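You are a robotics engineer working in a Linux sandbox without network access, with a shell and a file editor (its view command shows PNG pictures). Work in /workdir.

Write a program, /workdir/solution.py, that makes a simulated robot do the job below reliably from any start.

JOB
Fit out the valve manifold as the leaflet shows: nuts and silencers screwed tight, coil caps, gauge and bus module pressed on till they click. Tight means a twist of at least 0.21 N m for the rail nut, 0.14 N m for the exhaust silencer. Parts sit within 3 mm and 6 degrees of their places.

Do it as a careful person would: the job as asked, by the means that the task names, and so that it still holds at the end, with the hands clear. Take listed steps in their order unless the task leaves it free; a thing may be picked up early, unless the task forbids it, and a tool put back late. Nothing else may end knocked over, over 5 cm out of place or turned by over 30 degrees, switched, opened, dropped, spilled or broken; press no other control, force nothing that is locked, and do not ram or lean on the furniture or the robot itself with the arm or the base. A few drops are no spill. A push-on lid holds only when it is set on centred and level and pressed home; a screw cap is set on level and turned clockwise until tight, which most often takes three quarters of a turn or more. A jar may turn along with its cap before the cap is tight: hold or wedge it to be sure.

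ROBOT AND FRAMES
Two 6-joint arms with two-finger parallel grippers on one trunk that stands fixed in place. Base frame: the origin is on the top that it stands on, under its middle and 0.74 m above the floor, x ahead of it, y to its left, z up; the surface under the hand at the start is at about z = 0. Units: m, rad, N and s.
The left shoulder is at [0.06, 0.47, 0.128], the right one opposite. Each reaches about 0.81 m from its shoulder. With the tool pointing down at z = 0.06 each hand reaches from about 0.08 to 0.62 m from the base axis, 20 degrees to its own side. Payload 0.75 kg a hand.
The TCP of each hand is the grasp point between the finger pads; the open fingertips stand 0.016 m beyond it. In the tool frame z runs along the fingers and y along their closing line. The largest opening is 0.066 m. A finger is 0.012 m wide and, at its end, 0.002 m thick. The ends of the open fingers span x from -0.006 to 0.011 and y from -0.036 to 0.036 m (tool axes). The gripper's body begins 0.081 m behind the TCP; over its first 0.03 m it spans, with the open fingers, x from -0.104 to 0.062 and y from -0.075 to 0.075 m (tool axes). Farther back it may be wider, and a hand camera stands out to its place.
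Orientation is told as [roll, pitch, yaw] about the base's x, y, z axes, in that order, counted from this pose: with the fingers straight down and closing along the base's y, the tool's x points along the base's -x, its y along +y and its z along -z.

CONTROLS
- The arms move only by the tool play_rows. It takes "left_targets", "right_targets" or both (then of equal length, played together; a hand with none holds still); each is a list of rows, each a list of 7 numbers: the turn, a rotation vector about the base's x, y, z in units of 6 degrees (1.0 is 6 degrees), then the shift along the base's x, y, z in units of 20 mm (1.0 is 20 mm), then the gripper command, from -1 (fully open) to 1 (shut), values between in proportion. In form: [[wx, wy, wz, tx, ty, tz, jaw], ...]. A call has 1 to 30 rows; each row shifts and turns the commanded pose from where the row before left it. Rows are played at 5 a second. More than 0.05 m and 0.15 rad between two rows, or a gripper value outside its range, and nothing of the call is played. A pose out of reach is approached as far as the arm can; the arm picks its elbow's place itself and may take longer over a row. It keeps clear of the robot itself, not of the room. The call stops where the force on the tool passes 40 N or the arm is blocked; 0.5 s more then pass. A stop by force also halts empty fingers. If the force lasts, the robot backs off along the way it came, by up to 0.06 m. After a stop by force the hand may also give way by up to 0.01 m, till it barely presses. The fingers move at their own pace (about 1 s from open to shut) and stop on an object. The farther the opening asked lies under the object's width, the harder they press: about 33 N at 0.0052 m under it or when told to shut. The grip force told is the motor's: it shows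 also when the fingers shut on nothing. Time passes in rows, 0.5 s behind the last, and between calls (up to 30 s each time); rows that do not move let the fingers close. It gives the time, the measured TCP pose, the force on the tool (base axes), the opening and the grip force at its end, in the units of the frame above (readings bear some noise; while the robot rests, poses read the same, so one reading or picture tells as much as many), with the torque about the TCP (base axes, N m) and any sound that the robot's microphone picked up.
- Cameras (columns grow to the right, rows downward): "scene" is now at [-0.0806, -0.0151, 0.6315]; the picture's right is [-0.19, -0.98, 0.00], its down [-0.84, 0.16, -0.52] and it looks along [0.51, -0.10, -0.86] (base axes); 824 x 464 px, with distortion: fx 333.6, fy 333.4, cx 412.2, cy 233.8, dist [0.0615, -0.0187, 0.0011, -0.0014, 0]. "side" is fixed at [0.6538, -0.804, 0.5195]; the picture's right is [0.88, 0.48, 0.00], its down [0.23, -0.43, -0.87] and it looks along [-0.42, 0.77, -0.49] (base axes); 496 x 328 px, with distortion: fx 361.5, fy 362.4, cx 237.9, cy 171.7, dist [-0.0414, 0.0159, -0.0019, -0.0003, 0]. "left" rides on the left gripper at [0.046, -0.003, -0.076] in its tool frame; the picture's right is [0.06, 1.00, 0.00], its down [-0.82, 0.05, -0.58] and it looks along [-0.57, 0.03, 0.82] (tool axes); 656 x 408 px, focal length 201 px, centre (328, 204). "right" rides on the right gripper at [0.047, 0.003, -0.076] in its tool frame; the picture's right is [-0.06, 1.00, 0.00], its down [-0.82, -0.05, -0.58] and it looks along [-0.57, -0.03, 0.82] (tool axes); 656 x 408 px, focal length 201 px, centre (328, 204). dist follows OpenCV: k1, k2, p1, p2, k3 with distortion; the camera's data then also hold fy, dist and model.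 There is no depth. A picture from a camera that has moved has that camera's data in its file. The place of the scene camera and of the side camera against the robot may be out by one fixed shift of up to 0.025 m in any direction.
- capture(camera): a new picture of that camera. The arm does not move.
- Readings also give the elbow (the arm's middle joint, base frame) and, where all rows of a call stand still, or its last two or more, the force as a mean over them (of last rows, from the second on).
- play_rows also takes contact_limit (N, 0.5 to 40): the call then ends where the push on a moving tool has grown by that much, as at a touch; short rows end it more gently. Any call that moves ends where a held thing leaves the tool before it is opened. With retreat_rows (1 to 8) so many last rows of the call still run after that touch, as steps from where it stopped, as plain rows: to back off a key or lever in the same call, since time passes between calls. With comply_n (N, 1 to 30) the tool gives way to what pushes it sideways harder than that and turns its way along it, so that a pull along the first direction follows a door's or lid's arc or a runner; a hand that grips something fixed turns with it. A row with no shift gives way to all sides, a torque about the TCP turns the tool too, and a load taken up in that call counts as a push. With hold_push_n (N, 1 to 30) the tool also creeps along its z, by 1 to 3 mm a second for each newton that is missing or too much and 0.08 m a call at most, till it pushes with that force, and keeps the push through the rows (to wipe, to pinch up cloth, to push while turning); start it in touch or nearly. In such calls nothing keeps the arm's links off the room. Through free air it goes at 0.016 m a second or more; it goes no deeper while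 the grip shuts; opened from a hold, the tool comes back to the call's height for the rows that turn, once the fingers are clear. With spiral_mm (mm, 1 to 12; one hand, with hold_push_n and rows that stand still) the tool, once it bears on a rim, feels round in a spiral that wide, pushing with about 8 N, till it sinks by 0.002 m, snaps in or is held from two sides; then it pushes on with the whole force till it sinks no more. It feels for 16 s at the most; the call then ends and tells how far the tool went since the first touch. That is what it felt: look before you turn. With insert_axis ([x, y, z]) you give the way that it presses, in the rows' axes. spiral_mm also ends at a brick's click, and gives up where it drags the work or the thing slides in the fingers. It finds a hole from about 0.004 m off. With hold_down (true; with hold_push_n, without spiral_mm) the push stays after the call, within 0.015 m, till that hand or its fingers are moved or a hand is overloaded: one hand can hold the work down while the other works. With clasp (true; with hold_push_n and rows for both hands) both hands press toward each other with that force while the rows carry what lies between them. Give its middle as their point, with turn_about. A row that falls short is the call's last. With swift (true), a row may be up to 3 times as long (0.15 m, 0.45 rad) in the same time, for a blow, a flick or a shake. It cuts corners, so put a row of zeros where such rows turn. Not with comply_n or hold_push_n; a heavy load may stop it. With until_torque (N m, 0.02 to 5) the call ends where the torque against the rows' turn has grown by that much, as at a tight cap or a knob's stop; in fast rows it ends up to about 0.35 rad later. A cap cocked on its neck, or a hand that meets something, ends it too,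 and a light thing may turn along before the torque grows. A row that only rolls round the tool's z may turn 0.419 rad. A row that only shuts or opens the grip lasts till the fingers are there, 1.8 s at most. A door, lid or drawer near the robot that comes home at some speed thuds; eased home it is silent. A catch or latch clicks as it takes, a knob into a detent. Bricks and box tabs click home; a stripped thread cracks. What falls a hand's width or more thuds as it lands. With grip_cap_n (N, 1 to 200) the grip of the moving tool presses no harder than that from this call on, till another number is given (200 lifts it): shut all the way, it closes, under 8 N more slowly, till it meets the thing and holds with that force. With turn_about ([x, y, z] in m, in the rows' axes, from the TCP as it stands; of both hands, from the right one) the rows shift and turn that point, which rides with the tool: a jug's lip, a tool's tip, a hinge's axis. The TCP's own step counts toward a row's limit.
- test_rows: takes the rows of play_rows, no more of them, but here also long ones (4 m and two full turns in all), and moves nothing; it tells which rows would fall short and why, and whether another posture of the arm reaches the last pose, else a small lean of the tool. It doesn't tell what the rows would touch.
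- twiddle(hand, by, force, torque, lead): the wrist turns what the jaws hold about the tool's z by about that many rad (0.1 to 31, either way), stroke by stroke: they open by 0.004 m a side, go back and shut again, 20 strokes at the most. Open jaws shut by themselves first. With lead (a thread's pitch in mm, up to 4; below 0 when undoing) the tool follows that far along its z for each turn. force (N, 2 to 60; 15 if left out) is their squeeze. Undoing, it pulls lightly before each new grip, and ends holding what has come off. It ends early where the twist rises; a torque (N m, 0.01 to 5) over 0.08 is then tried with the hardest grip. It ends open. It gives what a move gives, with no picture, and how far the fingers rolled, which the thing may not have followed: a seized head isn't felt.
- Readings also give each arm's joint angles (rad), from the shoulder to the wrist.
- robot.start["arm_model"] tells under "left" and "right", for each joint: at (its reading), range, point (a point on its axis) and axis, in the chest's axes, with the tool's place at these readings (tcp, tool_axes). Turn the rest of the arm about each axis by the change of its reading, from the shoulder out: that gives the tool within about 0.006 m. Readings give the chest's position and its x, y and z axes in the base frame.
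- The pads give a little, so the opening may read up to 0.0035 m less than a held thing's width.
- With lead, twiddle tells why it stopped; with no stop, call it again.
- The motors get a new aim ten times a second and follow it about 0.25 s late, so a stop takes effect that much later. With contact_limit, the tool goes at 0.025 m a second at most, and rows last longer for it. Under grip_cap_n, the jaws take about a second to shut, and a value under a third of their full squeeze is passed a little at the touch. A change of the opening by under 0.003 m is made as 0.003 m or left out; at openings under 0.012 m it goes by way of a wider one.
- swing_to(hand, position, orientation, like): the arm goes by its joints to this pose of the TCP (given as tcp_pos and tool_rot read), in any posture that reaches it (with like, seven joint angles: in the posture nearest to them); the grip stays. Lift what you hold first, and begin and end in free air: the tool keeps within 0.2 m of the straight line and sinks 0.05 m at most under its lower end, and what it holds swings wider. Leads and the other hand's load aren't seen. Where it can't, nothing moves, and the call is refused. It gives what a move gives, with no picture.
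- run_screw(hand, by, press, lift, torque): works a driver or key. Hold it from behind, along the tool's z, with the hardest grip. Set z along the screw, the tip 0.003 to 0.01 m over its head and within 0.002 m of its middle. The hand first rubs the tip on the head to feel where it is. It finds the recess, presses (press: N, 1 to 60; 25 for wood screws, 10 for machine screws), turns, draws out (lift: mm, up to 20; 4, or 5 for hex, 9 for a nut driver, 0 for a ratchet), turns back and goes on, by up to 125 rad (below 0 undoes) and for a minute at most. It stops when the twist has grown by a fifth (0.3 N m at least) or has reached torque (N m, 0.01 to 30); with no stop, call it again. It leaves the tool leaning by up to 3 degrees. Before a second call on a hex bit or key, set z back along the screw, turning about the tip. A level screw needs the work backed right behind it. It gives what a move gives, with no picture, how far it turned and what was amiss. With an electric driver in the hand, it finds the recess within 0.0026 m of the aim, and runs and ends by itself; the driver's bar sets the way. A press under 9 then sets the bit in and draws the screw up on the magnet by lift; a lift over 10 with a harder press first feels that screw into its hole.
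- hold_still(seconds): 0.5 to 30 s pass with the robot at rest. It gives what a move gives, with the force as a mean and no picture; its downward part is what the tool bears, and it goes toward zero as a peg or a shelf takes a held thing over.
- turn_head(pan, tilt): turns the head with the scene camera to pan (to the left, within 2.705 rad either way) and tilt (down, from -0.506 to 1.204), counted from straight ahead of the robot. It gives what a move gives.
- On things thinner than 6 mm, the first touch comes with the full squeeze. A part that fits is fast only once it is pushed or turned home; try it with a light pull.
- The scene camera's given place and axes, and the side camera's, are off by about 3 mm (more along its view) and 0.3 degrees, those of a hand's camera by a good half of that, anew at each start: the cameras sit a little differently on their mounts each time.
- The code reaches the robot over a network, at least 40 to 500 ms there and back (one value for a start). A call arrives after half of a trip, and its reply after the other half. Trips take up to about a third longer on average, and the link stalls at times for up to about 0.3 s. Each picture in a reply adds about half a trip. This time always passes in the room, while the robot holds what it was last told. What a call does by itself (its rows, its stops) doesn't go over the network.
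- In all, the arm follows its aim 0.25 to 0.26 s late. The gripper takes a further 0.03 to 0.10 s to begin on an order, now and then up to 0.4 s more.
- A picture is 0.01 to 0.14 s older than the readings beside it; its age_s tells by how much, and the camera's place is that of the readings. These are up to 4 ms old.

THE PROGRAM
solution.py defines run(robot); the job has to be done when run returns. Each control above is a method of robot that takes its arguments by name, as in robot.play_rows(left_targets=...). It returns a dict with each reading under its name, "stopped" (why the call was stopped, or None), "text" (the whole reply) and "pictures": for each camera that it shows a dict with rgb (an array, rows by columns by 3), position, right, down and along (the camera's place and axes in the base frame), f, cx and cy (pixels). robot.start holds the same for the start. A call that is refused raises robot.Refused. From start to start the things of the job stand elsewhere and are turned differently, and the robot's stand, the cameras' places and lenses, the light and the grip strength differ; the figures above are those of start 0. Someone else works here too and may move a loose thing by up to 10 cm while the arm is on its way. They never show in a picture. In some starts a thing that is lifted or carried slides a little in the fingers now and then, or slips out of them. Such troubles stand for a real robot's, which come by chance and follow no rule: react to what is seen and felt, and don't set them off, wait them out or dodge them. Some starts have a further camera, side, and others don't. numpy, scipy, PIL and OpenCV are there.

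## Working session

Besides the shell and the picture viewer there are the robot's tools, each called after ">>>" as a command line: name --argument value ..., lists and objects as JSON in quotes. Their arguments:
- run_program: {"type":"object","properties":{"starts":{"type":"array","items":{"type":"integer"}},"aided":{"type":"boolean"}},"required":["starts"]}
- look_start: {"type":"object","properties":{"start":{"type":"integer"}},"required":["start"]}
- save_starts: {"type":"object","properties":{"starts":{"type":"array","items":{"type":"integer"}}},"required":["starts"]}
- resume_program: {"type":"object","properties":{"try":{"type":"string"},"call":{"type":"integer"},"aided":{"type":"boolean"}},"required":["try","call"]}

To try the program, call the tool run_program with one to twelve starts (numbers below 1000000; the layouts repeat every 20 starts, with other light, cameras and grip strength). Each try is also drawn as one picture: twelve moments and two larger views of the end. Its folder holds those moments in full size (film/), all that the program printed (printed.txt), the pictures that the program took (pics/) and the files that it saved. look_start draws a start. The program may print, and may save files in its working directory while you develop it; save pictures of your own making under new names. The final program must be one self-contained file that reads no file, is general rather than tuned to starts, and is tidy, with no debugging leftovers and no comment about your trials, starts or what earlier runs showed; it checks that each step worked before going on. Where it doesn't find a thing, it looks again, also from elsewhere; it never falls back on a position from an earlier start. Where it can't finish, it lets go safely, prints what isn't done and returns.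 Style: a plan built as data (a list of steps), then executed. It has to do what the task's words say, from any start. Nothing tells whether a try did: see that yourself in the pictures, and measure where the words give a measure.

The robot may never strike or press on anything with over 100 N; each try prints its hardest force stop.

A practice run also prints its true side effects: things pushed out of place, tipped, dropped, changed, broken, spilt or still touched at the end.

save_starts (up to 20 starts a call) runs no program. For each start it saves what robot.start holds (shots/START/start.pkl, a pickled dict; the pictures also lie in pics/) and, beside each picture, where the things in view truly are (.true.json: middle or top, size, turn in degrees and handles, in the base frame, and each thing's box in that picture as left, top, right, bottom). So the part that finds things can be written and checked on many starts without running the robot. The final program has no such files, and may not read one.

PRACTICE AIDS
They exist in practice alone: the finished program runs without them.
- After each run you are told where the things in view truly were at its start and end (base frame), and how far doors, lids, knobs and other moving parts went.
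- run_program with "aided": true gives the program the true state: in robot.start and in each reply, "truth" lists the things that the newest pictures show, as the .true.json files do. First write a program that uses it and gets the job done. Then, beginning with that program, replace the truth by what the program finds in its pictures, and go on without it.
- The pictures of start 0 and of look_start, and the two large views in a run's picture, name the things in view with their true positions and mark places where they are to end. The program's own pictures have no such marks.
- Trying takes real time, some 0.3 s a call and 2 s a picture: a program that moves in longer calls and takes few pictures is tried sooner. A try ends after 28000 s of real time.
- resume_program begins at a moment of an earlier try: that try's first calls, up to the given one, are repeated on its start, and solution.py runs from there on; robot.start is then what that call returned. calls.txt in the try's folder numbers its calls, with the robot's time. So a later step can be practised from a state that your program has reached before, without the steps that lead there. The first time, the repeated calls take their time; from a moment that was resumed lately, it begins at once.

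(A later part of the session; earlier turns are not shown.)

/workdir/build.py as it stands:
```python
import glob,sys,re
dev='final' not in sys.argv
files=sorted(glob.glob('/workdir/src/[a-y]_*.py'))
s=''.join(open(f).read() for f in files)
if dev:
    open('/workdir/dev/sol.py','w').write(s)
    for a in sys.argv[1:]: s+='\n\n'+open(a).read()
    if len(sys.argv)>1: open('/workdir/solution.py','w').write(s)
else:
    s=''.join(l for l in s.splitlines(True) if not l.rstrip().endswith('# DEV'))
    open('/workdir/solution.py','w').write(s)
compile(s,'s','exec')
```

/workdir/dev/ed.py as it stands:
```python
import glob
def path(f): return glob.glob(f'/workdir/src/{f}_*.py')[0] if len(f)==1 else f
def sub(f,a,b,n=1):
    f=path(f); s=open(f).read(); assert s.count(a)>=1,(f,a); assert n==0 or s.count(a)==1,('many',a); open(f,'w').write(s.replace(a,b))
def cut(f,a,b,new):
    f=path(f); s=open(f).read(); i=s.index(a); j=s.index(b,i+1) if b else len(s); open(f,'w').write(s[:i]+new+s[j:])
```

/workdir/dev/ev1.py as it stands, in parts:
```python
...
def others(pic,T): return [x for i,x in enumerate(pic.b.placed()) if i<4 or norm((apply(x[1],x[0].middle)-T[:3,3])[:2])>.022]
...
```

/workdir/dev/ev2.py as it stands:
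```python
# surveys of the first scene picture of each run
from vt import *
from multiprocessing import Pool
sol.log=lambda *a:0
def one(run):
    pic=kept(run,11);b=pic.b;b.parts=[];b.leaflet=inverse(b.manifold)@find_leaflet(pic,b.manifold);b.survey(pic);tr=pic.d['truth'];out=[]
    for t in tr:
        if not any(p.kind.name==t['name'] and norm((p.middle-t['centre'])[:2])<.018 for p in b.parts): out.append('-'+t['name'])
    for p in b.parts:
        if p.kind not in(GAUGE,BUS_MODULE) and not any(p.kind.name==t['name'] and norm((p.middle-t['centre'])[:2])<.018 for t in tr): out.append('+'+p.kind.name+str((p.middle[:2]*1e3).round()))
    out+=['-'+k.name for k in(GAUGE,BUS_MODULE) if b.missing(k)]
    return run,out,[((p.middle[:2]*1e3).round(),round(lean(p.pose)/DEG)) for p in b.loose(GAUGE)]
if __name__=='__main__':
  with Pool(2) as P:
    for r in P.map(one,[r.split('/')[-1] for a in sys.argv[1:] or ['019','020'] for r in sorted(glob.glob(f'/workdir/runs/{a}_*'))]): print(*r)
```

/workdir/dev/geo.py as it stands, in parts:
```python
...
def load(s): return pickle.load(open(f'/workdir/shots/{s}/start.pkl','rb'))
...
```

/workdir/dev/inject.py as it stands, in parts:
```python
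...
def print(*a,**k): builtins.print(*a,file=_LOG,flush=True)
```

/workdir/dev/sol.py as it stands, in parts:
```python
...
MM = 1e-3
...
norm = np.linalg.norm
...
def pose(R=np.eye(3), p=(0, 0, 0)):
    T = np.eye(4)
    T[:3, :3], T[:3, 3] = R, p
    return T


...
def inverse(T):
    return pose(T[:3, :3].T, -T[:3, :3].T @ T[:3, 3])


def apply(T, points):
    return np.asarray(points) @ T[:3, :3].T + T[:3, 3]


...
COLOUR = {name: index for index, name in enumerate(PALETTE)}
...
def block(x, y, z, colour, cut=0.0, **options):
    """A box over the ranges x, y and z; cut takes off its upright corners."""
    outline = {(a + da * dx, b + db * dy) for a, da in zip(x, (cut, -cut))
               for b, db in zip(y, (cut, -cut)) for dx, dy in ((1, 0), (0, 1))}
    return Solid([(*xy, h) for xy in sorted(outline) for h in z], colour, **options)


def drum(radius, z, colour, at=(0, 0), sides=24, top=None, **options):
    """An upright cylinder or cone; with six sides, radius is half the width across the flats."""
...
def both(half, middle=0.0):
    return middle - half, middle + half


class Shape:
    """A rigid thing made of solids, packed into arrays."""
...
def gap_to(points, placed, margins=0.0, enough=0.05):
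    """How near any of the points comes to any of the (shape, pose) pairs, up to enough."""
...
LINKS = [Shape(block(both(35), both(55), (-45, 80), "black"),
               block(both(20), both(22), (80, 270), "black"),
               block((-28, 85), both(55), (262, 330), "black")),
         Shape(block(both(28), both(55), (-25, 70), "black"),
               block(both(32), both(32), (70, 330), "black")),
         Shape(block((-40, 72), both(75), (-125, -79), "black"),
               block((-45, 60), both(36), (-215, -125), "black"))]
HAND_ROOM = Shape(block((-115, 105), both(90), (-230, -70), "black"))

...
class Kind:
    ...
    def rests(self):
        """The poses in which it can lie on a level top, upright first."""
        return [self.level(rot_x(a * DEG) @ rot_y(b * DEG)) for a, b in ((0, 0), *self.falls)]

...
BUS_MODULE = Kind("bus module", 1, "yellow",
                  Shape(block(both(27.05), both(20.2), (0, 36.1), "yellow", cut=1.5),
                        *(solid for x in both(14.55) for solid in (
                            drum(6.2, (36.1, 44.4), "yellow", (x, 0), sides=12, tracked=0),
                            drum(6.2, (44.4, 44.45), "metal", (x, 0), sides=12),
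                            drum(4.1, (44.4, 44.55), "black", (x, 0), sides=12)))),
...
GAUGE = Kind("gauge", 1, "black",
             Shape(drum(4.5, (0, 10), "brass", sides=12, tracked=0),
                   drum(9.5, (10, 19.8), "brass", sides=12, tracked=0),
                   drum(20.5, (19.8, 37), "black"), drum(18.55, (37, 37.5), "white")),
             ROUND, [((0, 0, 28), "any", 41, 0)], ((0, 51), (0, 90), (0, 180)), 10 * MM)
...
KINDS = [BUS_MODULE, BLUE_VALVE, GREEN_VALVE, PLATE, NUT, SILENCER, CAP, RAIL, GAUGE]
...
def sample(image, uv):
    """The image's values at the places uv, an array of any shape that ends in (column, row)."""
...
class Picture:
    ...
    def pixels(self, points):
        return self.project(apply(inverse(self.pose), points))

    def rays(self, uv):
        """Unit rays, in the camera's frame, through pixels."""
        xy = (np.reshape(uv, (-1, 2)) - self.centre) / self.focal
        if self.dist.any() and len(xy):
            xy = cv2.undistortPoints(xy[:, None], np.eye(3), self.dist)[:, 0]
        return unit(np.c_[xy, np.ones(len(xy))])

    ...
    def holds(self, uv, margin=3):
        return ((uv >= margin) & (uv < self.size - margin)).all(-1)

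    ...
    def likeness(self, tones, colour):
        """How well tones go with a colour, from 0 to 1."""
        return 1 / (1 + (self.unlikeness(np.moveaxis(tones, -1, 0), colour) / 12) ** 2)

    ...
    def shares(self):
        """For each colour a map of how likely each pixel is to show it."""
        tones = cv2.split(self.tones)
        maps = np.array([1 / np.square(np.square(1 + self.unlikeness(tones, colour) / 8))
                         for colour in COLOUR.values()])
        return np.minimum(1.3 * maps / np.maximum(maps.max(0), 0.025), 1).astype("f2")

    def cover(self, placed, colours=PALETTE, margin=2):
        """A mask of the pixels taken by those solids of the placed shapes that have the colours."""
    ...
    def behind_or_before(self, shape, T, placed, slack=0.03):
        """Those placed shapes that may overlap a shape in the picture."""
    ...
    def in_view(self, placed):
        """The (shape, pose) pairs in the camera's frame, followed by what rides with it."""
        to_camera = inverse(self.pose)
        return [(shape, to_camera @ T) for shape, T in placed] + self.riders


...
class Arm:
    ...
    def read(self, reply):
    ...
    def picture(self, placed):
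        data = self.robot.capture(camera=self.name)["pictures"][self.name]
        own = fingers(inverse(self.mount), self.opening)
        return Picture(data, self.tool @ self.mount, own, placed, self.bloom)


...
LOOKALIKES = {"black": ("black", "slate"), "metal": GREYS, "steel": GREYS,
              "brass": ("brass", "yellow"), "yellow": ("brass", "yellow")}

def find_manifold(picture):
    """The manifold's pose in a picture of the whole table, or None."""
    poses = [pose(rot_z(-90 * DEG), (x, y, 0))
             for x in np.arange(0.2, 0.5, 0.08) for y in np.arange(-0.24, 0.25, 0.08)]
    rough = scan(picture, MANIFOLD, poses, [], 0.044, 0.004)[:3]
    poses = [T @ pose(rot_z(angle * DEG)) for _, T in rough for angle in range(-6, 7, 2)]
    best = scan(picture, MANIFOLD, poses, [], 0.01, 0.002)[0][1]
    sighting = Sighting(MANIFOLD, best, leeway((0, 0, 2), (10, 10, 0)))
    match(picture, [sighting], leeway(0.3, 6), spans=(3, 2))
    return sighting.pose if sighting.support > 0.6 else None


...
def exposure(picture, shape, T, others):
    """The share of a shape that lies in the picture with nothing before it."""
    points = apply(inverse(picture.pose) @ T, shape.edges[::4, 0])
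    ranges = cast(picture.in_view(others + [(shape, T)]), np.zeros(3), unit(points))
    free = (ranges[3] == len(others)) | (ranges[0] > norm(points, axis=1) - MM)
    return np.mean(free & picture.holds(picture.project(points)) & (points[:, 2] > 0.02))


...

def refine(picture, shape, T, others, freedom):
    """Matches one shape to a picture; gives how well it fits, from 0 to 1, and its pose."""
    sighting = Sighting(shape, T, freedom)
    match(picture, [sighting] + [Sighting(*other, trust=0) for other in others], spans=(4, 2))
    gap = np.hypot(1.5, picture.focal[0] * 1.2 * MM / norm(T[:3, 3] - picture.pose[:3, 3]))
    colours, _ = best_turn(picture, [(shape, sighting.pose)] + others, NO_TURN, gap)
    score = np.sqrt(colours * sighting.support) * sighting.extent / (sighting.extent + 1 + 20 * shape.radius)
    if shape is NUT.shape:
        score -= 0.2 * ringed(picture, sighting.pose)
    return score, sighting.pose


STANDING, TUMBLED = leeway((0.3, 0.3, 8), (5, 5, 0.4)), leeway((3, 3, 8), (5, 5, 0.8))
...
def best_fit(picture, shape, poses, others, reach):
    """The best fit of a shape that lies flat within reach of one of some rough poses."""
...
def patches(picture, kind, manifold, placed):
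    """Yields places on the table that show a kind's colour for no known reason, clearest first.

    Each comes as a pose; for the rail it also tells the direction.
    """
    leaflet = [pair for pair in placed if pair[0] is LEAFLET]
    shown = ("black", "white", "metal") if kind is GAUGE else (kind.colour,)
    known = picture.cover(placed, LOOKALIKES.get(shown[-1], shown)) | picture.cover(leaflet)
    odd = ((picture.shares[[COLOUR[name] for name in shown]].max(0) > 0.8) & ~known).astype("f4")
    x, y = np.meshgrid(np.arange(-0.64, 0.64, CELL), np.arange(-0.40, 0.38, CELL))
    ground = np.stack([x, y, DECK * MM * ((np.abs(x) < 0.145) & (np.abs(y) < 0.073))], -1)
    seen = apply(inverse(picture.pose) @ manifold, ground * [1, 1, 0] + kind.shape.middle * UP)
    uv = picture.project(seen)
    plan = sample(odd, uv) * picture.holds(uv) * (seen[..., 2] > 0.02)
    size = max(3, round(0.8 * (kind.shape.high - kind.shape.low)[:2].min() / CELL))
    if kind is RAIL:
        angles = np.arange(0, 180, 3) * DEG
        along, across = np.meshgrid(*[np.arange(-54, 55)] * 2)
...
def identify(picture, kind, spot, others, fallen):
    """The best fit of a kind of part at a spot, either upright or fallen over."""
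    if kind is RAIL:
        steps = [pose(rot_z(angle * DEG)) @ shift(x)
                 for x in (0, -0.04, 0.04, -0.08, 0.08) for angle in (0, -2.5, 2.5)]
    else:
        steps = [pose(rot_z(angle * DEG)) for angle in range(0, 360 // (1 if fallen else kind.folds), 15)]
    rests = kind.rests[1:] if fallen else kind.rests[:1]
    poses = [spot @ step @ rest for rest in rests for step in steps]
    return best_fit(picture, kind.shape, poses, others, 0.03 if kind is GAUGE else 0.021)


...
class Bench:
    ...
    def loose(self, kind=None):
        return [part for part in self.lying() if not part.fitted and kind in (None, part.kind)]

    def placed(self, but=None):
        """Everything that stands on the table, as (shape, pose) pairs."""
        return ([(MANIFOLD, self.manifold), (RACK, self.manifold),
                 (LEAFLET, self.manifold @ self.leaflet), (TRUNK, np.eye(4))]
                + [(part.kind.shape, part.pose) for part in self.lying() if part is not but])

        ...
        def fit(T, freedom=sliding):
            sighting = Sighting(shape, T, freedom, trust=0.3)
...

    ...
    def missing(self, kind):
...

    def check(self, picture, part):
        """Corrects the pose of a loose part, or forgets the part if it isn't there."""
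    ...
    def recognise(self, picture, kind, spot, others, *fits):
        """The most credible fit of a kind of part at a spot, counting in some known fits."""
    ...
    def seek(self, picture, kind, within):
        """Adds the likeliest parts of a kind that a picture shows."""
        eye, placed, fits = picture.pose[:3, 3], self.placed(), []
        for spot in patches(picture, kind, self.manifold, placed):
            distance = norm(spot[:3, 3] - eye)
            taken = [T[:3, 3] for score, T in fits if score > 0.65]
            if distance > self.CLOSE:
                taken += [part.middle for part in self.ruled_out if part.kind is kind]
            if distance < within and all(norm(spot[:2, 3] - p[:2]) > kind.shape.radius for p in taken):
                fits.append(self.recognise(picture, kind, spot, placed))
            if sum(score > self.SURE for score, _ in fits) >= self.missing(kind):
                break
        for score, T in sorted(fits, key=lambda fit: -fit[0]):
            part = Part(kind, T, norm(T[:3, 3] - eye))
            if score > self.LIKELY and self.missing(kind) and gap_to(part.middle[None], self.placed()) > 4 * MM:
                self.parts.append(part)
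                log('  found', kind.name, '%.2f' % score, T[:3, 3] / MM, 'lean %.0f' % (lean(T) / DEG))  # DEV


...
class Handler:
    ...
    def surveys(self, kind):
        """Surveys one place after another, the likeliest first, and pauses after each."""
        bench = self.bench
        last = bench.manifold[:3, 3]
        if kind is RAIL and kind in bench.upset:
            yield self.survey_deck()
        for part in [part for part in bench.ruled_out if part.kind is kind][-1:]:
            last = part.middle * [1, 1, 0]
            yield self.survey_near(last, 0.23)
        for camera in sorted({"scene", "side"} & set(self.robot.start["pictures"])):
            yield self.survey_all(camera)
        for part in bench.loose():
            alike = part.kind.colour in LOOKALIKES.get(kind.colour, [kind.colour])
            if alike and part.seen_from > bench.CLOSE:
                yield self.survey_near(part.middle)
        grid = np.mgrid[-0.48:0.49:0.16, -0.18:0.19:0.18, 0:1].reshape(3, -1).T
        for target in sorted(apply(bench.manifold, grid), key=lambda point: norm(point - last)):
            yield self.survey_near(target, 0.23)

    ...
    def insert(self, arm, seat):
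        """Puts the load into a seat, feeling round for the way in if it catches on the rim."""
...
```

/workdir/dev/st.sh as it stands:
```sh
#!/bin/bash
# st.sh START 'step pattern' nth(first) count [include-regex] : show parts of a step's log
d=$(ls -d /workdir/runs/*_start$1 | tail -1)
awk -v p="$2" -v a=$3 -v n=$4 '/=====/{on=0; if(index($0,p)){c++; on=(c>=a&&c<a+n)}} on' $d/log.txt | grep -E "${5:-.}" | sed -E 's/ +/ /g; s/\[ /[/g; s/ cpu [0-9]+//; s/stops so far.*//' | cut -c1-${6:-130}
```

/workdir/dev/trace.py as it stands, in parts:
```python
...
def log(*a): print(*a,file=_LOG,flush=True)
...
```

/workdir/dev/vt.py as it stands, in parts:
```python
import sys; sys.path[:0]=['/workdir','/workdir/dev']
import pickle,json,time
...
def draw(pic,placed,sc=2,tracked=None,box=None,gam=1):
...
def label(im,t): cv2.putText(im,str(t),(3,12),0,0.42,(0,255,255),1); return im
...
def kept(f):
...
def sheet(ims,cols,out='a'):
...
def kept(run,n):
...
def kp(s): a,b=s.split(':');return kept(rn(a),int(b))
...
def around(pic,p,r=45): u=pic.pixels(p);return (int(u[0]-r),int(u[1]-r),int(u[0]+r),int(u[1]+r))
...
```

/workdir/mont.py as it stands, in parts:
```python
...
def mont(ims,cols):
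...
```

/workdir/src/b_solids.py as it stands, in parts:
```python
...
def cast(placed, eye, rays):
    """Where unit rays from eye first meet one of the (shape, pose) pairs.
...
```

View /workdir/v/a.png

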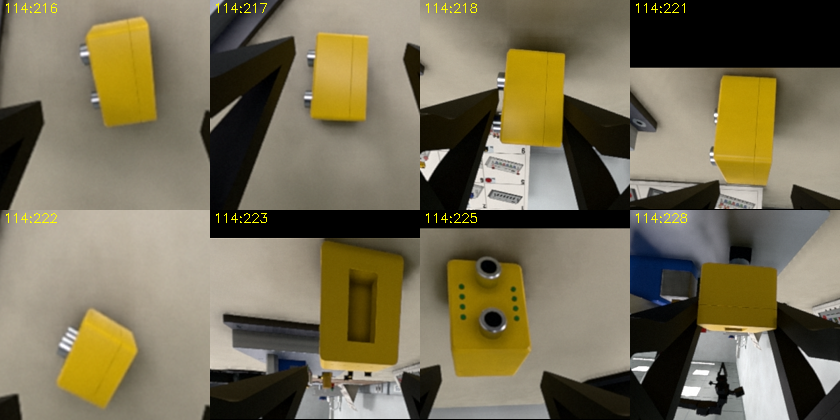

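```bash
cd /workdir && sed -n 1,75p src/b_solids.py; cat dev/t48.py
```

```text
# -------------------------------------------------------------------------------------- solids

# How each colour mostly looks and how it looks in other light, each as a mean and a spread in
# (red over green, blue over green, brightness). These are logarithms against the colour of the
# table; the first two level off for strong colours.
PALETTE = {
    "table": ((0.0, -0.02, -0.18), (0.035, 0.05, 0.3), (0.04, -0.16, -0.95), (0.04, 0.11, 0.33)),
    "metal": ((-0.06, 0.12, -0.25), (0.04, 0.05, 0.45), (-0.04, 0.08, -1.1), (0.16, 0.13, 0.4)),
    "white": ((-0.04, 0.06, -0.35), (0.05, 0.065, 0.45), (-0.03, -0.01, -1.1), (0.13, 0.14, 0.3)),
    "slate": ((-0.04, 0.1, -0.8), (0.045, 0.08, 0.38), (0.02, -0.08, -1.65), (0.08, 0.18, 0.4)),
    "black": ((-0.03, 0.0, -1.8), (0.13, 0.2, 0.42), (0.0, 0.05, -1.15), (0.06, 0.1, 0.3)),
    "red": ((0.56, 0.0, -1.0), (0.12, 0.12, 0.5), (0.38, -0.05, -0.8), (0.12, 0.14, 0.45)),
    "maroon": ((0.45, 0.02, -2.0), (0.2, 0.1, 0.35), (0.0, 0.13, -0.8), (0.08, 0.06, 0.5)),
    "blue": ((-0.33, 0.39, -0.95), (0.14, 0.09, 0.45), (-0.15, 0.35, -0.5), (0.08, 0.08, 0.35)),
    "green": ((-0.46, -0.26, -1.1), (0.13, 0.13, 0.5), (-0.4, -0.28, -1.9), (0.13, 0.15, 0.35)),
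    "brass": ((0.11, -0.54, -0.7), (0.045, 0.11, 0.42), (0.09, -0.35, -0.5), (0.05, 0.11, 0.4)),
    "yellow": ((0.065, -0.58, -0.45), (0.045, 0.11, 0.42), (0.06, -0.35, -0.6), (0.05, 0.12, 0.5)),
}
PALETTE["steel"] = PALETTE["metal"]
COLOUR = {name: index for index, name in enumerate(PALETTE)}
MAX_FACES = 26


class Solid:
    """The convex hull of some corners (given in mm), with points spread along its edges.

    tracked tells how much its edges count in a picture, from not at all to fully.
    """

    def __init__(self, corners, colour, spacing=1.6, tracked=1.0):
        self.corners = np.array(corners, float) * MM
        self.colour = COLOUR[colour]
        self.middle = (self.corners.min(0) + self.corners.max(0)) / 2
        self.radius = norm(self.corners - self.middle, axis=1).max()
        hull = ConvexHull(self.corners)
        _, first, face = np.unique(hull.equations.round(5) + 0.0, axis=0, return_index=True,
                                   return_inverse=True)
        face = face.ravel()
        self.planes = hull.equations[first]
        self.edges = np.zeros((0, 4, 3))
        for a, neighbours in enumerate(hull.neighbors if tracked else []):
            for opposite, b in enumerate(neighbours):
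                if face[a] < face[b]:
                    start, end = self.corners[np.delete(hull.simplices[a], opposite)]
                    self.add_edge(start, end, self.planes[[face[a], face[b]], :3], spacing * MM)
        self.edges[:, 1] *= tracked

    def add_edge(self, start, end, normals, spacing):
        """Each row of edges holds a point, the stretch it stands for and both faces' normals."""
        length = norm(end - start)
        if length > 0.75 * MM:
            count = max(1, round(length / spacing))
            step = (end - start) / count
            rows = [[start + (k + 0.5) * step, step, *normals] for k in range(count)]
            self.edges = np.concatenate([self.edges, rows])


def block(x, y, z, colour, cut=0.0, **options):
    """A box over the ranges x, y and z; cut takes off its upright corners."""
    outline = {(a + da * dx, b + db * dy) for a, da in zip(x, (cut, -cut))
               for b, db in zip(y, (cut, -cut)) for dx, dy in ((1, 0), (0, 1))}
    return Solid([(*xy, h) for xy in sorted(outline) for h in z], colour, **options)


def drum(radius, z, colour, at=(0, 0), sides=24, top=None, **options):
    """An upright cylinder or cone; with six sides, radius is half the width across the flats."""
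    angles = (np.arange(sides) + 0.5) * 2 * np.pi / sides
    stretch = np.cos(np.pi / sides) ** (-1 if sides == 6 else -2 / 3)
    ring = np.c_[np.cos(angles), np.sin(angles)] * stretch
    rings = zip((radius, top or radius), z)
    return Solid([(*(at + r * xy), h) for r, h in rings for xy in ring], colour, **options)


from vt import *
# t48.py kindword start:n ... : seek a missing kind in kept pictures
ims=[]
for a in sys.argv[2:]:
    pic=kp(a);b=pic.b;k=[k for k in KINDS if sys.argv[1] in k.name][0];b.upset.add(k)
    if not b.missing(k): b.parts.remove(min(b.loose(k),key=lambda p:norm(p.middle-pic.pose[:3,3])))
    n=len(b.parts);t=time.time();b.seek(pic,k,.345);print(a,'%.1fs'%(time.time()-t),[(t['centre'],t['tilt']) for t in pic.d['truth'] or [] if t['name']==k.name and all(norm(p.middle-t['centre'])>.01 for p in b.parts[:n])],[p.middle*1000 for p in b.parts[n:]])
    pl=b.placed();ims.append(label(draw(pic,pl if len(b.parts)>n else [],1,tracked=[len(pl)-1]),a))
sheet(ims,2)
```

```bash
cd /workdir && cat > /tmp/e1.py <<'EOF'
import sys; sys.path.insert(0,'/workdir/dev')
from ed import *
sub('f','''    rests = kind.rests[1:] if fallen else kind.rests[:1]
    poses = [spot @ step @ rest for rest in rests for step in steps]
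    return best_fit(picture, kind.shape, poses, others, 0.03 if kind is GAUGE else 0.021)
''','''    reach = 0.03 if kind is GAUGE else 0.021
    fits = [best_fit(picture, kind.shape, [spot @ step @ rest for step in steps], others, reach)
            for rest in (kind.rests[1:] if fallen else kind.rests[:1])]
    return max(fits, key=lambda fit: fit[0])
''')
EOF
python /tmp/e1.py && python build.py && cat > dev/t56.py <<'EOF'
from vt import *
from multiprocessing import Pool
def bus(col,tr,recess):
    so=[block(both(27.05), both(20.2), (0, 36.1), "yellow", cut=1.5)]
    for x in both(14.55):
        if col=='yellow': so+=[drum(6.2, (36.1, 44.4), "yellow", (x, 0), sides=12, tracked=0),drum(6.2, (44.4, 44.45), "metal", (x, 0), sides=12)]
        else: so+=[drum(6.2,(36.1,44.45),col,(x,0),sides=12,tracked=tr)]
        so+=[drum(4.1, (44.4, 44.55), "black", (x, 0), sides=12)]
    return Shape(*so)
P='114:212 114:216 114:217 114:221 114:222 114:223 114:224 114:225 114:226'.split()
def one(v):
    BUS_MODULE.shape=bus(*v);BUS_MODULE.__dict__.pop('rests',None);sol.log=lambda *a:0;o=[]
    for a in P:
        pic=kp(a);b=pic.b;b.upset={BUS_MODULE};b.parts=[p for p in b.parts if p.kind is not BUS_MODULE];b.may_be_propped=lambda *a:False;n=len(b.parts)
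        b.seek(pic,BUS_MODULE,.3)
        if len(b.parts)>n:
            T=b.parts[-1].pose;s=refine(pic,BUS_MODULE.shape,T,b.placed(but=b.parts[-1]),TUMBLED)[0];o.append('%s %.2f up%s z%s'%(a[4:],s,T[2,:3].round().astype(int),T[:2,2].round(1)))
        else: o.append(a[4:]+' -')
    return v,o
if __name__=='__main__':
  with Pool(2) as Q:
    for v,o in Q.map(one,[('yellow',0,0),('metal',1,0),('white',1,0),('metal',.5,0)]): print(v,*o,sep=' | ')
EOF
cd dev && OMP_NUM_THREADS=1 python t56.py | sed -E 's/ +/ /g'
```

```text
('yellow', 0, 0) | 212 0.96 up[ 0 0 -1] z[0. 0.] | 216 0.74 up[0 1 0] z[ 0.5 -0.8] | 217 0.68 up[0 1 0] z[ 0.5 -0.8] | 221 0.58 up[0 1 0] z[-0.1 1. ] | 222 0.82 up[-1 0 0] z[-0. 1.] | 223 - | 224 0.75 up[-1 0 0] z[-1. -0.] | 225 0.79 up[-1 0 0] z[-0.1 1. ] | 226 0.74 up[-1 0 0] z[-0.1 1. ]
('metal', 1, 0) | 212 0.96 up[ 0 0 -1] z[0. 0.] | 216 0.78 up[0 1 0] z[ 0.5 -0.8] | 217 0.76 up[0 1 0] z[ 0.5 -0.8] | 221 0.69 up[ 0 0 -1] z[0. 0.] | 222 0.85 up[-1 0 0] z[ 0. -1.] | 223 - | 224 0.66 up[ 0 0 -1] z[-0. 0.] | 225 0.79 up[-1 0 0] z[-0.1 1. ] | 226 0.76 up[-1 0 0] z[ 0.1 -1. ]
('white', 1, 0) | 212 0.96 up[ 0 0 -1] z[0. 0.] | 216 0.80 up[0 1 0] z[ 0.5 -0.8] | 217 0.77 up[0 1 0] z[ 0.5 -0.8] | 221 0.69 up[ 0 0 -1] z[0. 0.] | 222 0.88 up[-1 0 0] z[ 0. -1.] | 223 - | 224 0.66 up[ 0 0 -1] z[-0. 0.] | 225 0.79 up[-1 0 0] z[-0.1 1. ] | 226 0.80 up[-1 0 0] z[ 0.1 -1. ]
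('metal', 0.5, 0) | 212 0.96 up[ 0 0 -1] z[0. 0.] | 216 0.79 up[0 1 0] z[ 0.5 -0.8] | 217 0.75 up[0 1 0] z[ 0.5 -0.8] | 221 0.71 up[ 0 0 -1] z[0. 0.] | 222 0.85 up[-1 0 0] z[-0. 1.] | 223 - | 224 0.66 up[ 0 0 -1] z[-0. 0.] | 225 0.79 up[-1 0 0] z[-0.1 1. ] | 226 0.81 up[-1 0 0] z[ 0.1 -1. ]
```

```bash
cd /workdir/dev && cat > t57.py <<'EOF'
from t56 import *
BUS_MODULE.shape=bus('white',1,0);sol.log=lambda *a:0;ims=[]
for a in P[:8]:
    pic=kp(a);b=pic.b;b.upset={BUS_MODULE};b.parts=[p for p in b.parts if p.kind is not BUS_MODULE];b.may_be_propped=lambda *a:False;n=len(b.parts);b.LIKELY=.3
    b.seek(pic,BUS_MODULE,.3)
    if len(b.parts)==n: continue
    q=b.parts[-1].middle;pl=b.placed();r=int(201*.055/norm(q-pic.pose[:3,3]))
    ims.append(label(draw(pic,pl,120/r,tracked=[len(pl)-1],box=around(pic,q,r)),a))
sheet(ims,4)
EOF
OMP_NUM_THREADS=1 python t57.py
```

```text
(no output)
```

View /workdir/v/a.png

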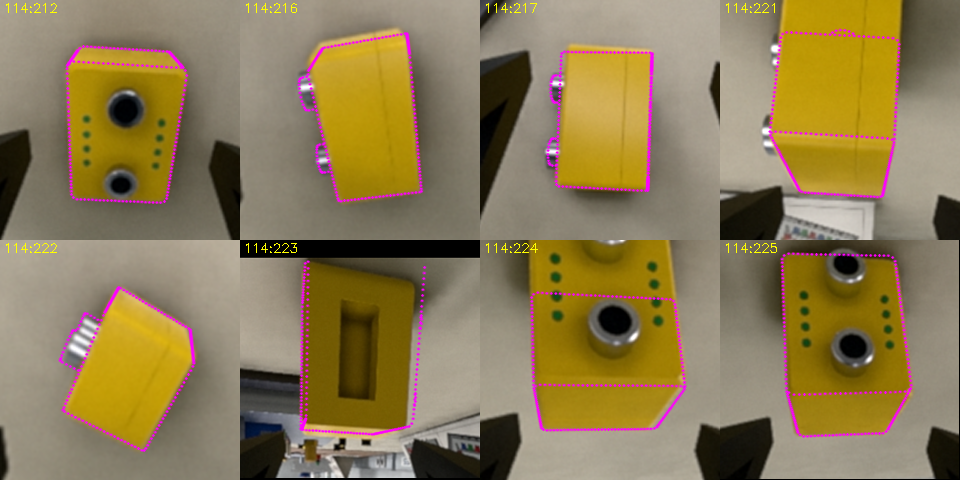

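```bash
cd /workdir && for d in runs/01[3-9]_start* runs/02[01]_start*; do [ -f $d/log.txt ] || continue; s=$(awk '/^[0-9]+\.[0-9] /{t=$1} /TROUBLE.*slipped/{printf "%s@%d ", $4, t} END{printf "end %d", t}' $d/log.txt); case "$s" in *@*) echo "${d#runs/} $s";; esac; done; ls -d runs/01[3-9]_start* runs/02[01]_start* | wc -l
```

```text
016_start20 rail@622 end 671
016_start26 rail@459 end 788
019_start65 silencer@806 end 918
020_start51 valve@387 end 1546
021_start27 valve@146 end 1698
021_start29 valve@91 rail@386 silencer@1113 end 1759
021_start30 valve@86 valve@138 rail@483 end 1435
021_start36 valve@227 end 1351
021_start55 valve@337 silencer@934 end 1598
30
```

```bash
cd /workdir && sed -n 76,150p src/b_solids.py | grep -n -E "def |\"\"\"" ; cat > dev/t58.py <<'EOF'
from vt import *
from multiprocessing import Pool
import re,collections
def blemish(picture, shape, T, others):
    corners = picture.pixels(apply(T, shape.corners))
    uv = np.stack(np.meshgrid(*np.linspace(corners.min(0), corners.max(0), 24).T), -1)
    _, colour, _, hit = (a.reshape(24, 24, -1)[..., 0] for a in cast(picture.in_view([(shape, T)] + others), np.zeros(3), picture.rays(uv)))
    label = np.where((hit == 0) & picture.holds(uv), colour, 0).astype("u1")
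    inner = (label > 0) & (cv2.erode(label, None) == cv2.dilate(label, None))
    if inner.sum()<10: return np.nan
    like=picture.likeness(sample(picture.tones, uv[inner]), label[inner])
    return np.mean(like<.15)
def one(d):
    L=open(d+'/log.txt').read();o=[]
    for m in re.finditer(r'pic (\d+) cpu \d+\n(?:  check.*\n)+(?:\d.*\n)*  pick miss',L):
        pic=kept(d.split('/')[-1],int(m[1]));b=pic.b
        for p in b.loose():
            if norm(p.middle-pic.pose[:3,3])<.22 and exposure(pic,p.kind.shape,p.pose,b.placed(but=p))>.6:
                ot=pic.behind_or_before(p.kind.shape,p.pose,b.placed(but=p));s,T=best_fit(pic,p.kind.shape,[p.pose],ot,.012)
                if s>.7: o.append((p.kind.name,blemish(pic,p.kind.shape,T,ot),s))
    return o
if __name__=='__main__':
  with Pool(2) as Q: R=sum(Q.map(one,sorted(glob.glob('/workdir/runs/021_start*'))),[])
  for k in KINDS:
    v=np.array([r[1:] for r in R if r[0]==k.name]);print(k.name,len(v),np.nanpercentile(v[:,0],[50,80,95,100]),'score',np.percentile(v[:,1],[0,5,50]))
EOF
cd dev && OMP_NUM_THREADS=1 python t58.py 2>&1 | tail -12
```

```text
1:def both(half, middle=0.0):
6:    """A rigid thing made of solids, packed into arrays."""
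8:    def __init__(self, *solids):
21:    def edges_facing(self, eye):
22:        """Indices of the outline and the creases that face an eye in the shape's frame."""
27:    def distance(self, points):
28:        """A lower bound on how far each point, in the shape's frame, lies outside it."""
33:def gap_to(points, placed, margins=0.0, enough=0.05):
34:    """How near any of the points comes to any of the (shape, pose) pairs, up to enough."""
45:def cast(placed, eye, rays):
46:    """Where unit rays from eye first meet one of the (shape, pose) pairs.
49:    """
bus module 23 [0.01 0.01 0.03 0.03] score [0.7  0.75 0.86]
blue valve 58 [0.   0.   0.   0.03] score [0.77 0.79 0.91]
green valve 42 [0. 0. 0. 0.] score [0.77 0.8  0.9 ]
blanking plate 19 [0. 0. 0. 0.] score [0.79 0.86 0.93]
rail nut 47 [0. 0. 0. 0.] score [0.75 0.83 0.9 ]
exhaust silencer 37 [0.   0.   0.   0.03] score [0.79 0.83 0.94]
coil cap 111 [0. 0. 0. 0.] score [0.74 0.83 0.94]
clamp rail 14 [0. 0. 0. 0.] score [0.8  0.84 0.93]
gauge 14 [0. 0. 0. 0.] score [0.84 0.85 0.94]
```

```bash
cd /workdir && cat > /tmp/e1.py <<'EOF'
import sys; sys.path.insert(0,'/workdir/dev')
from ed import *
sub('f','''def refine(picture''','''def blemish(picture, shape, T, others):
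    """The share of a shape's faces that shows some other colour than it should."""
    corners, count = picture.pixels(apply(T, shape.corners)), 24
    uv = np.stack(np.meshgrid(*np.linspace(corners.min(0), corners.max(0), count).T), -1)
    _, colour, _, hit = cast(picture.in_view([(shape, T)] + others), np.zeros(3), picture.rays(uv))
    due = ((colour * (hit == 0)).reshape(count, count) * picture.holds(uv)).astype("u1")
    inner = (due > 0) & (cv2.erode(due, None) == cv2.dilate(due, None))
    wrong = picture.likeness(sample(picture.tones, uv), due) < 0.15
    return np.sum(wrong & inner) / (inner.sum() + 5)


def refine(picture''')
sub('f','''    score = np.sqrt(colours * sighting.support) * sighting.extent / (sighting.extent + 1 + 20 * shape.radius)
''','''    evidence = sighting.extent / (sighting.extent + 1 + 20 * shape.radius)
    score = np.sqrt(colours * sighting.support) * evidence
    score /= 1 + 2.5 * max(blemish(picture, shape, sighting.pose, others) - 0.02, 0)
''')
sub('c','''                            drum(6.2, (36.1, 44.4), "yellow", (x, 0), sides=12, tracked=0),
                            drum(6.2, (44.4, 44.45), "metal", (x, 0), sides=12),
''','''                            drum(6.2, (36.1, 44.45), "white", (x, 0), sides=12),
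''')
EOF
python /tmp/e1.py && python build.py && cd dev && OMP_NUM_THREADS=1 python t56.py | sed -E 's/ +/ /g'; sed -i 's/^def blemish/def _blemish/' t58.py;  OMP_NUM_THREADS=1 python t58.py 2>&1 | head -1; cat ev1.py | head -40
```

```text
('yellow', 0, 0) | 212 0.87 up[0 0 1] z[-0. -0.] | 216 0.74 up[0 1 0] z[ 0.5 -0.8] | 217 0.68 up[0 1 0] z[ 0.5 -0.8] | 221 0.58 up[0 1 0] z[-0.1 1. ] | 222 0.82 up[-1 0 0] z[-0. 1.] | 223 - | 224 0.72 up[-1 0 0] z[-1. -0.1] | 225 0.78 up[-1 0 0] z[-0.1 1. ] | 226 0.74 up[-1 0 0] z[-0.1 1. ]
('metal', 1, 0) | 212 0.79 up[0 0 1] z[-0. -0.] | 216 0.78 up[0 1 0] z[ 0.5 -0.8] | 217 0.76 up[0 1 0] z[ 0.5 -0.8] | 221 0.69 up[ 0 0 -1] z[0. 0.] | 222 0.85 up[-1 0 0] z[ 0. -1.] | 223 - | 224 0.64 up[ 0 0 -1] z[-0. 0.] | 225 0.78 up[-1 0 0] z[-0.1 1. ] | 226 0.76 up[-1 0 0] z[ 0.1 -1. ]
('white', 1, 0) | 212 0.82 up[0 0 1] z[-0. -0.] | 216 0.80 up[0 1 0] z[ 0.5 -0.8] | 217 0.77 up[0 1 0] z[ 0.5 -0.8] | 221 0.69 up[ 0 0 -1] z[0. 0.] | 222 0.88 up[-1 0 0] z[ 0. -1.] | 223 - | 224 0.64 up[ 0 0 -1] z[-0. 0.] | 225 0.78 up[-1 0 0] z[-0.1 1. ] | 226 0.80 up[-1 0 0] z[ 0.1 -1. ]
('metal', 0.5, 0) | 212 0.83 up[0 0 1] z[-0. -0.] | 216 0.79 up[0 1 0] z[ 0.5 -0.8] | 217 0.75 up[0 1 0] z[ 0.5 -0.8] | 221 0.71 up[ 0 0 -1] z[0. 0.] | 222 0.85 up[-1 0 0] z[-0. 1.] | 223 - | 224 0.64 up[ 0 0 -1] z[-0. 0.] | 225 0.78 up[-1 0 0] z[-0.1 1. ] | 226 0.81 up[-1 0 0] z[ 0.1 -1. ]
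bus module 17 [0.01 0.01 0.03 0.05] score [0.72 0.72 0.83]
# near recognition of loose upright parts: true score vs fallen score
from vt import *
from multiprocessing import Pool
import os
def cases(f):
    d=pickle.load(open(f,'rb'));out=[]
    if 'tool' not in d or d['load']: return out
    pic=kept(f);b=pic.b;eye=pic.pose[:3,3]
    tr=[(t['name'],tpose(t)) for t in d['truth'] or [] if t['tilt']<3 and t['foot_top_z'][0]<.003]+[(p.kind.name,p.pose) for p in b.loose() if p.kind in(GAUGE,BUS_MODULE) and lean(p.pose)<.1 and abs(p.pose[2,3])<.005]
    for name,T in tr:
        k=KIND[name];T=T.copy();T[2,3]=b.manifold[2,3]
        if norm(T[:3,3]-eye)<.24 and exposure(pic,k.shape,T,others(pic,T))>.62: out.append((f,name,T))
    return out
def others(pic,T): return [x for i,x in enumerate(pic.b.placed()) if i<4 or norm((apply(x[1],x[0].middle)-T[:3,3])[:2])>.022]
def one(c):
    f,name,T=c;pic=kept(f);k=KIND[name];o=others(pic,T)
    u=identify(pic,k,T,o,False);v=identify(pic,k,T,o,True)
    return name,u[0],v[0],norm((u[1]-T)[:2,3]),pic.name,u[1],v[1]
if __name__=='__main__':
  with Pool(2) as P:
    if not os.path.exists('near.pkl'):
        C=sum(P.map(cases,sorted(glob.glob('/workdir/runs/02[0]_*/k/*.pkl'))),[]);S=[]
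        for k in KIND: c=[x for x in C if x[1]==k];S+=[c[i] for i in np.unique(np.linspace(0,len(c)-1,32).astype(int)) if c]
        pickle.dump(S,open('near.pkl','wb'))
    R=P.map(one,[c for c in pickle.load(open('near.pkl','rb')) if len(sys.argv)<2 or any(a in c[1] for a in sys.argv[1:])])
  pickle.dump(R,open('nearR.pkl','wb'))
  for k in KIND:
    r=[x for x in R if x[0]==k];a=np.array([x[1:4] for x in r])
    if r: print(k[-8:],len(r),'up',np.percentile(a[:,0],[0,10,50]),'margin',np.percentile(a[:,0]-a[:,1],[0,10,50]),'worst',[x[4] for x in sorted(r,key=lambda x:x[1])[:3]])
```

```bash
cd /workdir && cat > /tmp/e1.py <<'EOF'
import sys; sys.path.insert(0,'/workdir/dev')
from ed import *
sub('c','''                            drum(6.2, (36.1, 44.45), "white", (x, 0), sides=12),
''','''                            drum(6.2, (36.1, 44.4), "yellow", (x, 0), sides=12, tracked=0),
                            drum(6.2, (44.4, 44.45), "metal", (x, 0), sides=12),
''')
EOF
python /tmp/e1.py && python build.py; dev/st.sh 114 'press on gauge' 1 4 'found|check gauge|TROUBLE|=====|choose|lowered|load|locate|confirm|pic' 120 | awk '/pic [0-9]/{printf "p%s ", $2; next} {print}' | head -50; cd dev; OMP_NUM_THREADS=1 python ev1.py
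```

```text
===== press on gauge (the gauge port)
 choose right cost 1.1 the gauge port [278. -322.9 1. ] slant 14
p273  check gauge 0.93 d=0.14 [277.7 -323.1 0.9] moved [-0.3 -0.2 -0. ] lean 1
 pick miss [-0.2 0.1 0.5] cost 1.0
TROUBLE the gauge slipped out of the fingers
===== press on gauge (the gauge port)
p274  locate gauge 0.13 r[0.5 0. -0.2] t[0.4 -0. -0.4] None
p275 p276 p277  found gauge 0.71 [129. 207.9 3.4] lean 52
p278  check gauge 0.01 d=0.17 [99.4 190.9 -0.2] moved [-29.6 -17. -3.6] lean 0
p279 p280 p281 p282 p283  found gauge 0.77 [452.5 430.3 20.5] lean 91
p284  check gauge 0.01 d=0.17 [413.9 415.2 -0.2] moved [-38.6 -15.1 -20.7] lean 0
p285 p286  found gauge 0.90 [474.3 -417.9 48.4] lean 137
p287  check gauge 0.38 d=0.17 [497.6 -413.3 19.4] moved [23.3 4.6 -28.9] lean 88
p288 p289 p290 p291 p292 p293 p294  found gauge 0.82 [400.2 -297.9 38.3] lean 97
 choose right cost 5.6 the gauge port [400.2 -297.9 38.3] slant 50
p295  check gauge 0.68 d=0.14 [401.7 -302.5 38.7] moved [1.5 -4.6 0.4] lean 98
 pick miss [-0.1 -0.6 -1. ] cost 6.9
TROUBLE the fingers missed the gauge
s module 15 up [0.46 0.6  0.78] margin [-0.21 -0.07  0.07] worst ['24:052', '24:047', '22:046']
ue valve 32 up [0.76 0.88 0.92] margin [-0.05  0.27  0.41] worst ['22:012', '23:012', '20:005']
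en valve 32 up [0.79 0.83 0.92] margin [0.18 0.23 0.28] worst ['21:005', '23:018', '21:031']
ng plate 13 up [0.77 0.83 0.89] margin [0.11 0.14 0.34] worst ['26:030', '24:030', '23:030']
rail nut 32 up [0.77 0.82 0.89] margin [-0.02  0.04  0.11] worst ['28:083', '26:066', '28:079']
silencer 32 up [0.82 0.83 0.93] margin [-0.03  0.01  0.13] worst ['24:153', '24:134', '24:149']
coil cap 32 up [0.64 0.75 0.89] margin [-0.06 -0.03 -0.  ] worst ['21:127', '26:140', '21:109']
amp rail 14 up [0.69 0.72 0.94] margin [-0.02  0.03  0.48] worst ['23:036', '20:061', '20:060']
gauge 5 up [0.84 0.85 0.86] margin [0.28 0.31 0.38] worst ['26:157', '20:164', '21:143']
```

```bash
cd /workdir/dev && cat > /tmp/t.py <<'EOF'
import sys;sys.path.insert(0,'/workdir/dev')
from ev1 import *
R=pickle.load(open('/workdir/dev/nearR.pkl','rb'));C=pickle.load(open('/workdir/dev/near.pkl','rb'));ims=[]
for r,c in sorted([(r,c) for r,c in zip(R,C) if r[0]=='bus module'],key=lambda x:x[0][1])[:4]:
    pic=kept(c[0]);o=others(pic,c[2]);print(r[4],'%.2f %.2f'%r[1:3],'blemish %.2f'%blemish(pic,BUS_MODULE.shape,r[5],o))
    q=apply(r[5],BUS_MODULE.shape.middle);rr=int(201*.07/norm(q-pic.pose[:3,3]));ims.append(label(draw(pic,[(BUS_MODULE.shape,r[5])],100/rr,box=around(pic,q,rr)),r[4]))
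for n in (277,283,286,295):
    pic=kp('114:%d'%n);q={277:[129,208,15],283:[452,430,20],286:[474,-418,30],295:[400,-298,30]}[n];q=np.array(q)*MM;rr=int(201*.07/norm(q-pic.pose[:3,3]));ims.append(label(draw(pic,[],100/rr,box=around(pic,q,rr)),n))
sheet(ims,4);a=cv2.imread('/workdir/v/a.png');pic=kp('114:275');b=draw(pic,[],1,box=(12,60,812,400));cv2.imwrite('/workdir/v/a.png',np.vstack([a[:,:b.shape[1]],b[:,:a.shape[1]]]))
EOF
OMP_NUM_THREADS=1 python /tmp/t.py
```

```text
24:052 0.46 0.67 blemish 0.00
24:047 0.56 0.65 blemish 0.01
22:046 0.65 0.48 blemish 0.01
22:040 0.70 0.64 blemish 0.00
```

View /workdir/v/a.png

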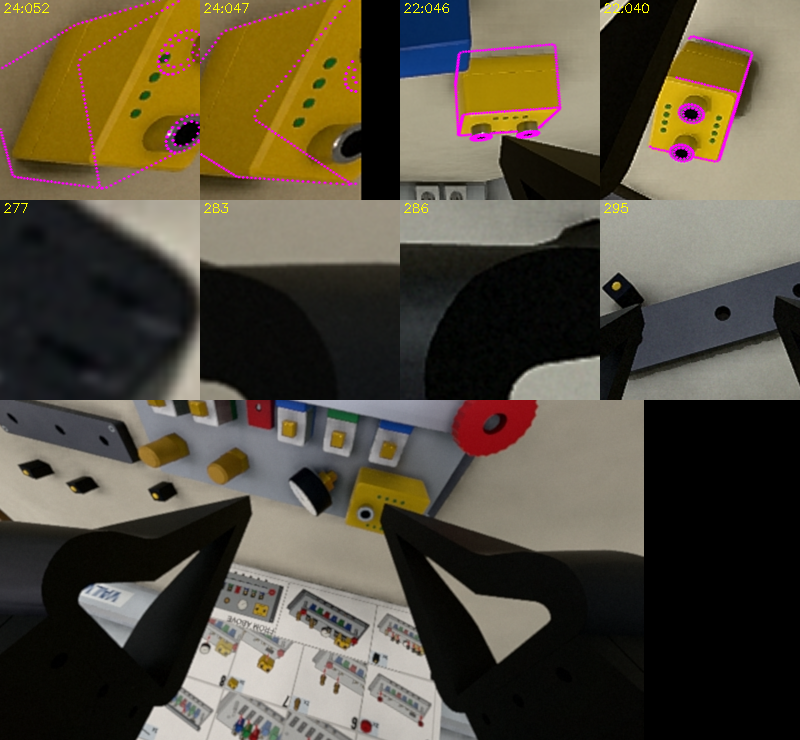

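```bash
cd /workdir/dev && cat > /tmp/t.py <<'EOF'
import sys;sys.path.insert(0,'/workdir/dev')
from vt import *
ims=[]
for a in ('114:283','114:286','114:277','114:150'):
    pic=kp(a);m=pic.cover([],margin=0);im=draw(pic,[],1,gam=.6);e=cv2.morphologyEx(m.astype('u1'),cv2.MORPH_GRADIENT,np.ones((2,2)))>0;im[e]=(255,0,255)
    q={'277':[129,208,15],'283':[452,430,20],'286':[474,-418,30]}.get(a[4:])
    if q: cv2.circle(im,tuple(int(v) for v in pic.pixels(np.array(q)*MM)),12,(0,255,0),2)
    ims.append(cv2.resize(im,(480,290),interpolation=cv2.INTER_AREA))
sheet(ims,2)
EOF
OMP_NUM_THREADS=1 python /tmp/t.py
```

```text
(no output)
```

View /workdir/v/a.png

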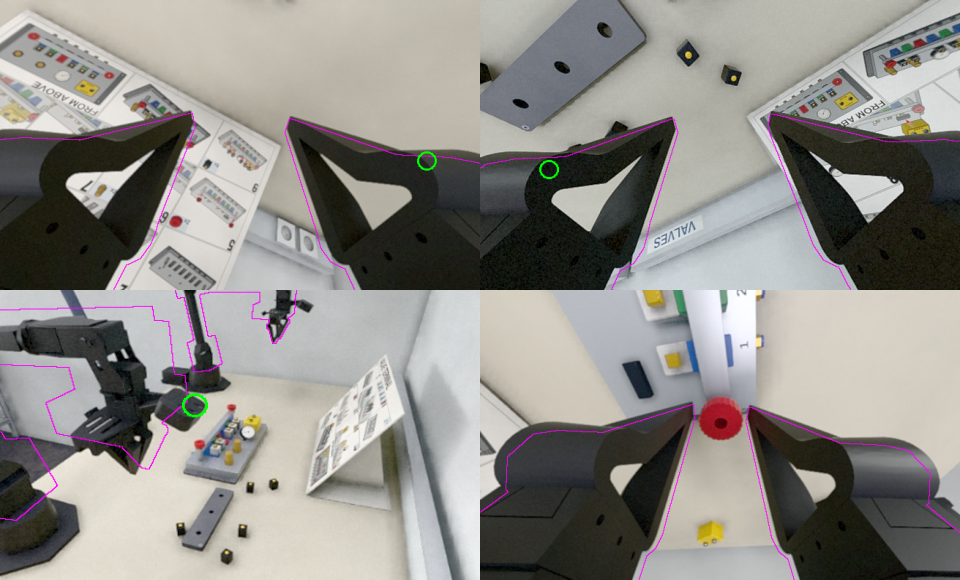

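```bash
cd /workdir/dev && cat > /tmp/t.py <<'EOF'
import sys;sys.path.insert(0,'/workdir/dev')
from vt import *
pic=kp('114:277');T=[pic.pose@T for s,T in pic.riders if s is LINKS[2]][1]
for u in ((207,113),(200,126),(183,140),(155,120),(170,98),(195,103)):
    uv=np.array(u)*[496/480,328/290];C=inverse(T)@pic.pose;r=C[:3,:3]@pic.rays(uv)[0];e=C[:3,3]
    print(u,[((e+r*(y-e[1])/r[1])/MM).round() for y in (-.02,0,.02)])
EOF
OMP_NUM_THREADS=1 python /tmp/t.py
```

```text
(207, 113) [array([-118.,  -20., -130.]), array([-109.,    0., -120.]), array([-100.,   20., -110.])]
(200, 126) [array([-108.,  -20., -110.]), array([-99.,   0., -98.]), array([-89.,  20., -87.])]
(183, 140) [array([-84., -20., -84.]), array([-72.,   0., -70.]), array([-61.,  20., -57.])]
(155, 120) [array([ -46.,  -20., -108.]), array([-33.,  -0., -96.]), array([-19.,  20., -84.])]
(170, 98) [array([ -71.,  -20., -144.]), array([ -59.,    0., -134.]), array([ -48.,   20., -125.])]
(195, 103) [array([-104.,  -20., -142.]), array([ -94.,    0., -132.]), array([ -84.,   20., -122.])]
```

```bash
cd /workdir && cat > /tmp/e1.py <<'EOF'
import sys; sys.path.insert(0,'/workdir/dev')
from ed import *
sub('c','''               block((-45, 60), both(36), (-215, -125), "black"))]
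''','''               block((-112, -40), both(30), (-138, -74), "black"),
               block((-45, 60), both(36), (-215, -125), "black"))]
''')
sub('f','''    known = picture.cover(placed, LOOKALIKES.get(shown[-1], shown)) | picture.cover(leaflet)
    odd = ((picture.shares[[COLOUR[name] for name in shown]].max(0) > 0.8) & ~known).astype("f4")
''','''    odd = [(picture.shares[COLOUR[name]] > 0.8) & ~picture.cover(placed, lookalikes(name))
           for name in shown]
    odd = (np.any(odd, axis=0) & ~picture.cover(leaflet)).astype("f4")
''')
cut('f','GREYS = ','def find_manifold','''

def lookalikes(colour):
    """The colours that may be taken for a colour."""
    if colour in ("metal", "steel", "white"):
        return "metal", "steel", "white", "slate", "black"
    if colour in ("brass", "yellow"):
        return "brass", "yellow"
    return ("black", "slate") if colour == "black" else (colour,)


''')
sub('i','''            alike = part.kind.colour in LOOKALIKES.get(kind.colour, [kind.colour])
            if alike and part.seen_from > bench.CLOSE:
''','''            if part.kind.colour in lookalikes(kind.colour) and part.seen_from > bench.CLOSE:
''')
sub('g','''                fits.append(self.recognise(picture, kind, spot, placed))
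''','''                score, T = self.recognise(picture, kind, spot, placed)
                if score > self.LIKELY and exposure(picture, kind.shape, T, placed) > 0.3:
                    fits.append((score, T))
''')
sub('g','''            if score > self.LIKELY and self.missing(kind) and gap_to(''','''            if self.missing(kind) and gap_to(''')
EOF
python /tmp/e1.py && python build.py; cd dev; OMP_NUM_THREADS=1 python t48.py gauge 114:275 114:276 114:277 114:283 114:286 114:294 114:295 | cut -c1-150;  OMP_NUM_THREADS=1 python ev2.py | tail -15 | cut -c1-200
```

```text
114:275 4.3s [] []
114:276 0.1s [] []
114:277 0.0s [] []
  found gauge 0.77 [452.39 430.56  20.52] lean 91
114:283 3.2s [] [array([442.46, 446.46,  20.21])]
  found gauge 0.89 [ 474.33 -417.83   48.13] lean 137
114:286 6.8s [] [array([ 465.03, -408.9 ,   34.52])]
  found gauge 0.81 [ 400.21 -297.92   38.32] lean 97
114:294 2.2s [] [array([ 418.81, -298.08,   35.97])]
114:295 2.0s [] []
019_start65 [] [(array([ 243., -343.]), 0)]
020_start20 [] [(array([ 545., -325.]), 0)]
020_start21 [] [(array([ 485., -304.]), 0)]
020_start22 [] [(array([ 205., -323.]), 0)]
020_start23 [] [(array([ 453., -132.]), 0)]
020_start24 ['-clamp rail', '+clamp rail[438. -48.]'] [(array([ 344., -263.]), 94)]
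020_start26 [] [(array([153., -65.]), 0)]
020_start28 [] [(array([ 547., -427.]), 0)]
020_start51 [] [(array([ 349., -276.]), 53)]
```

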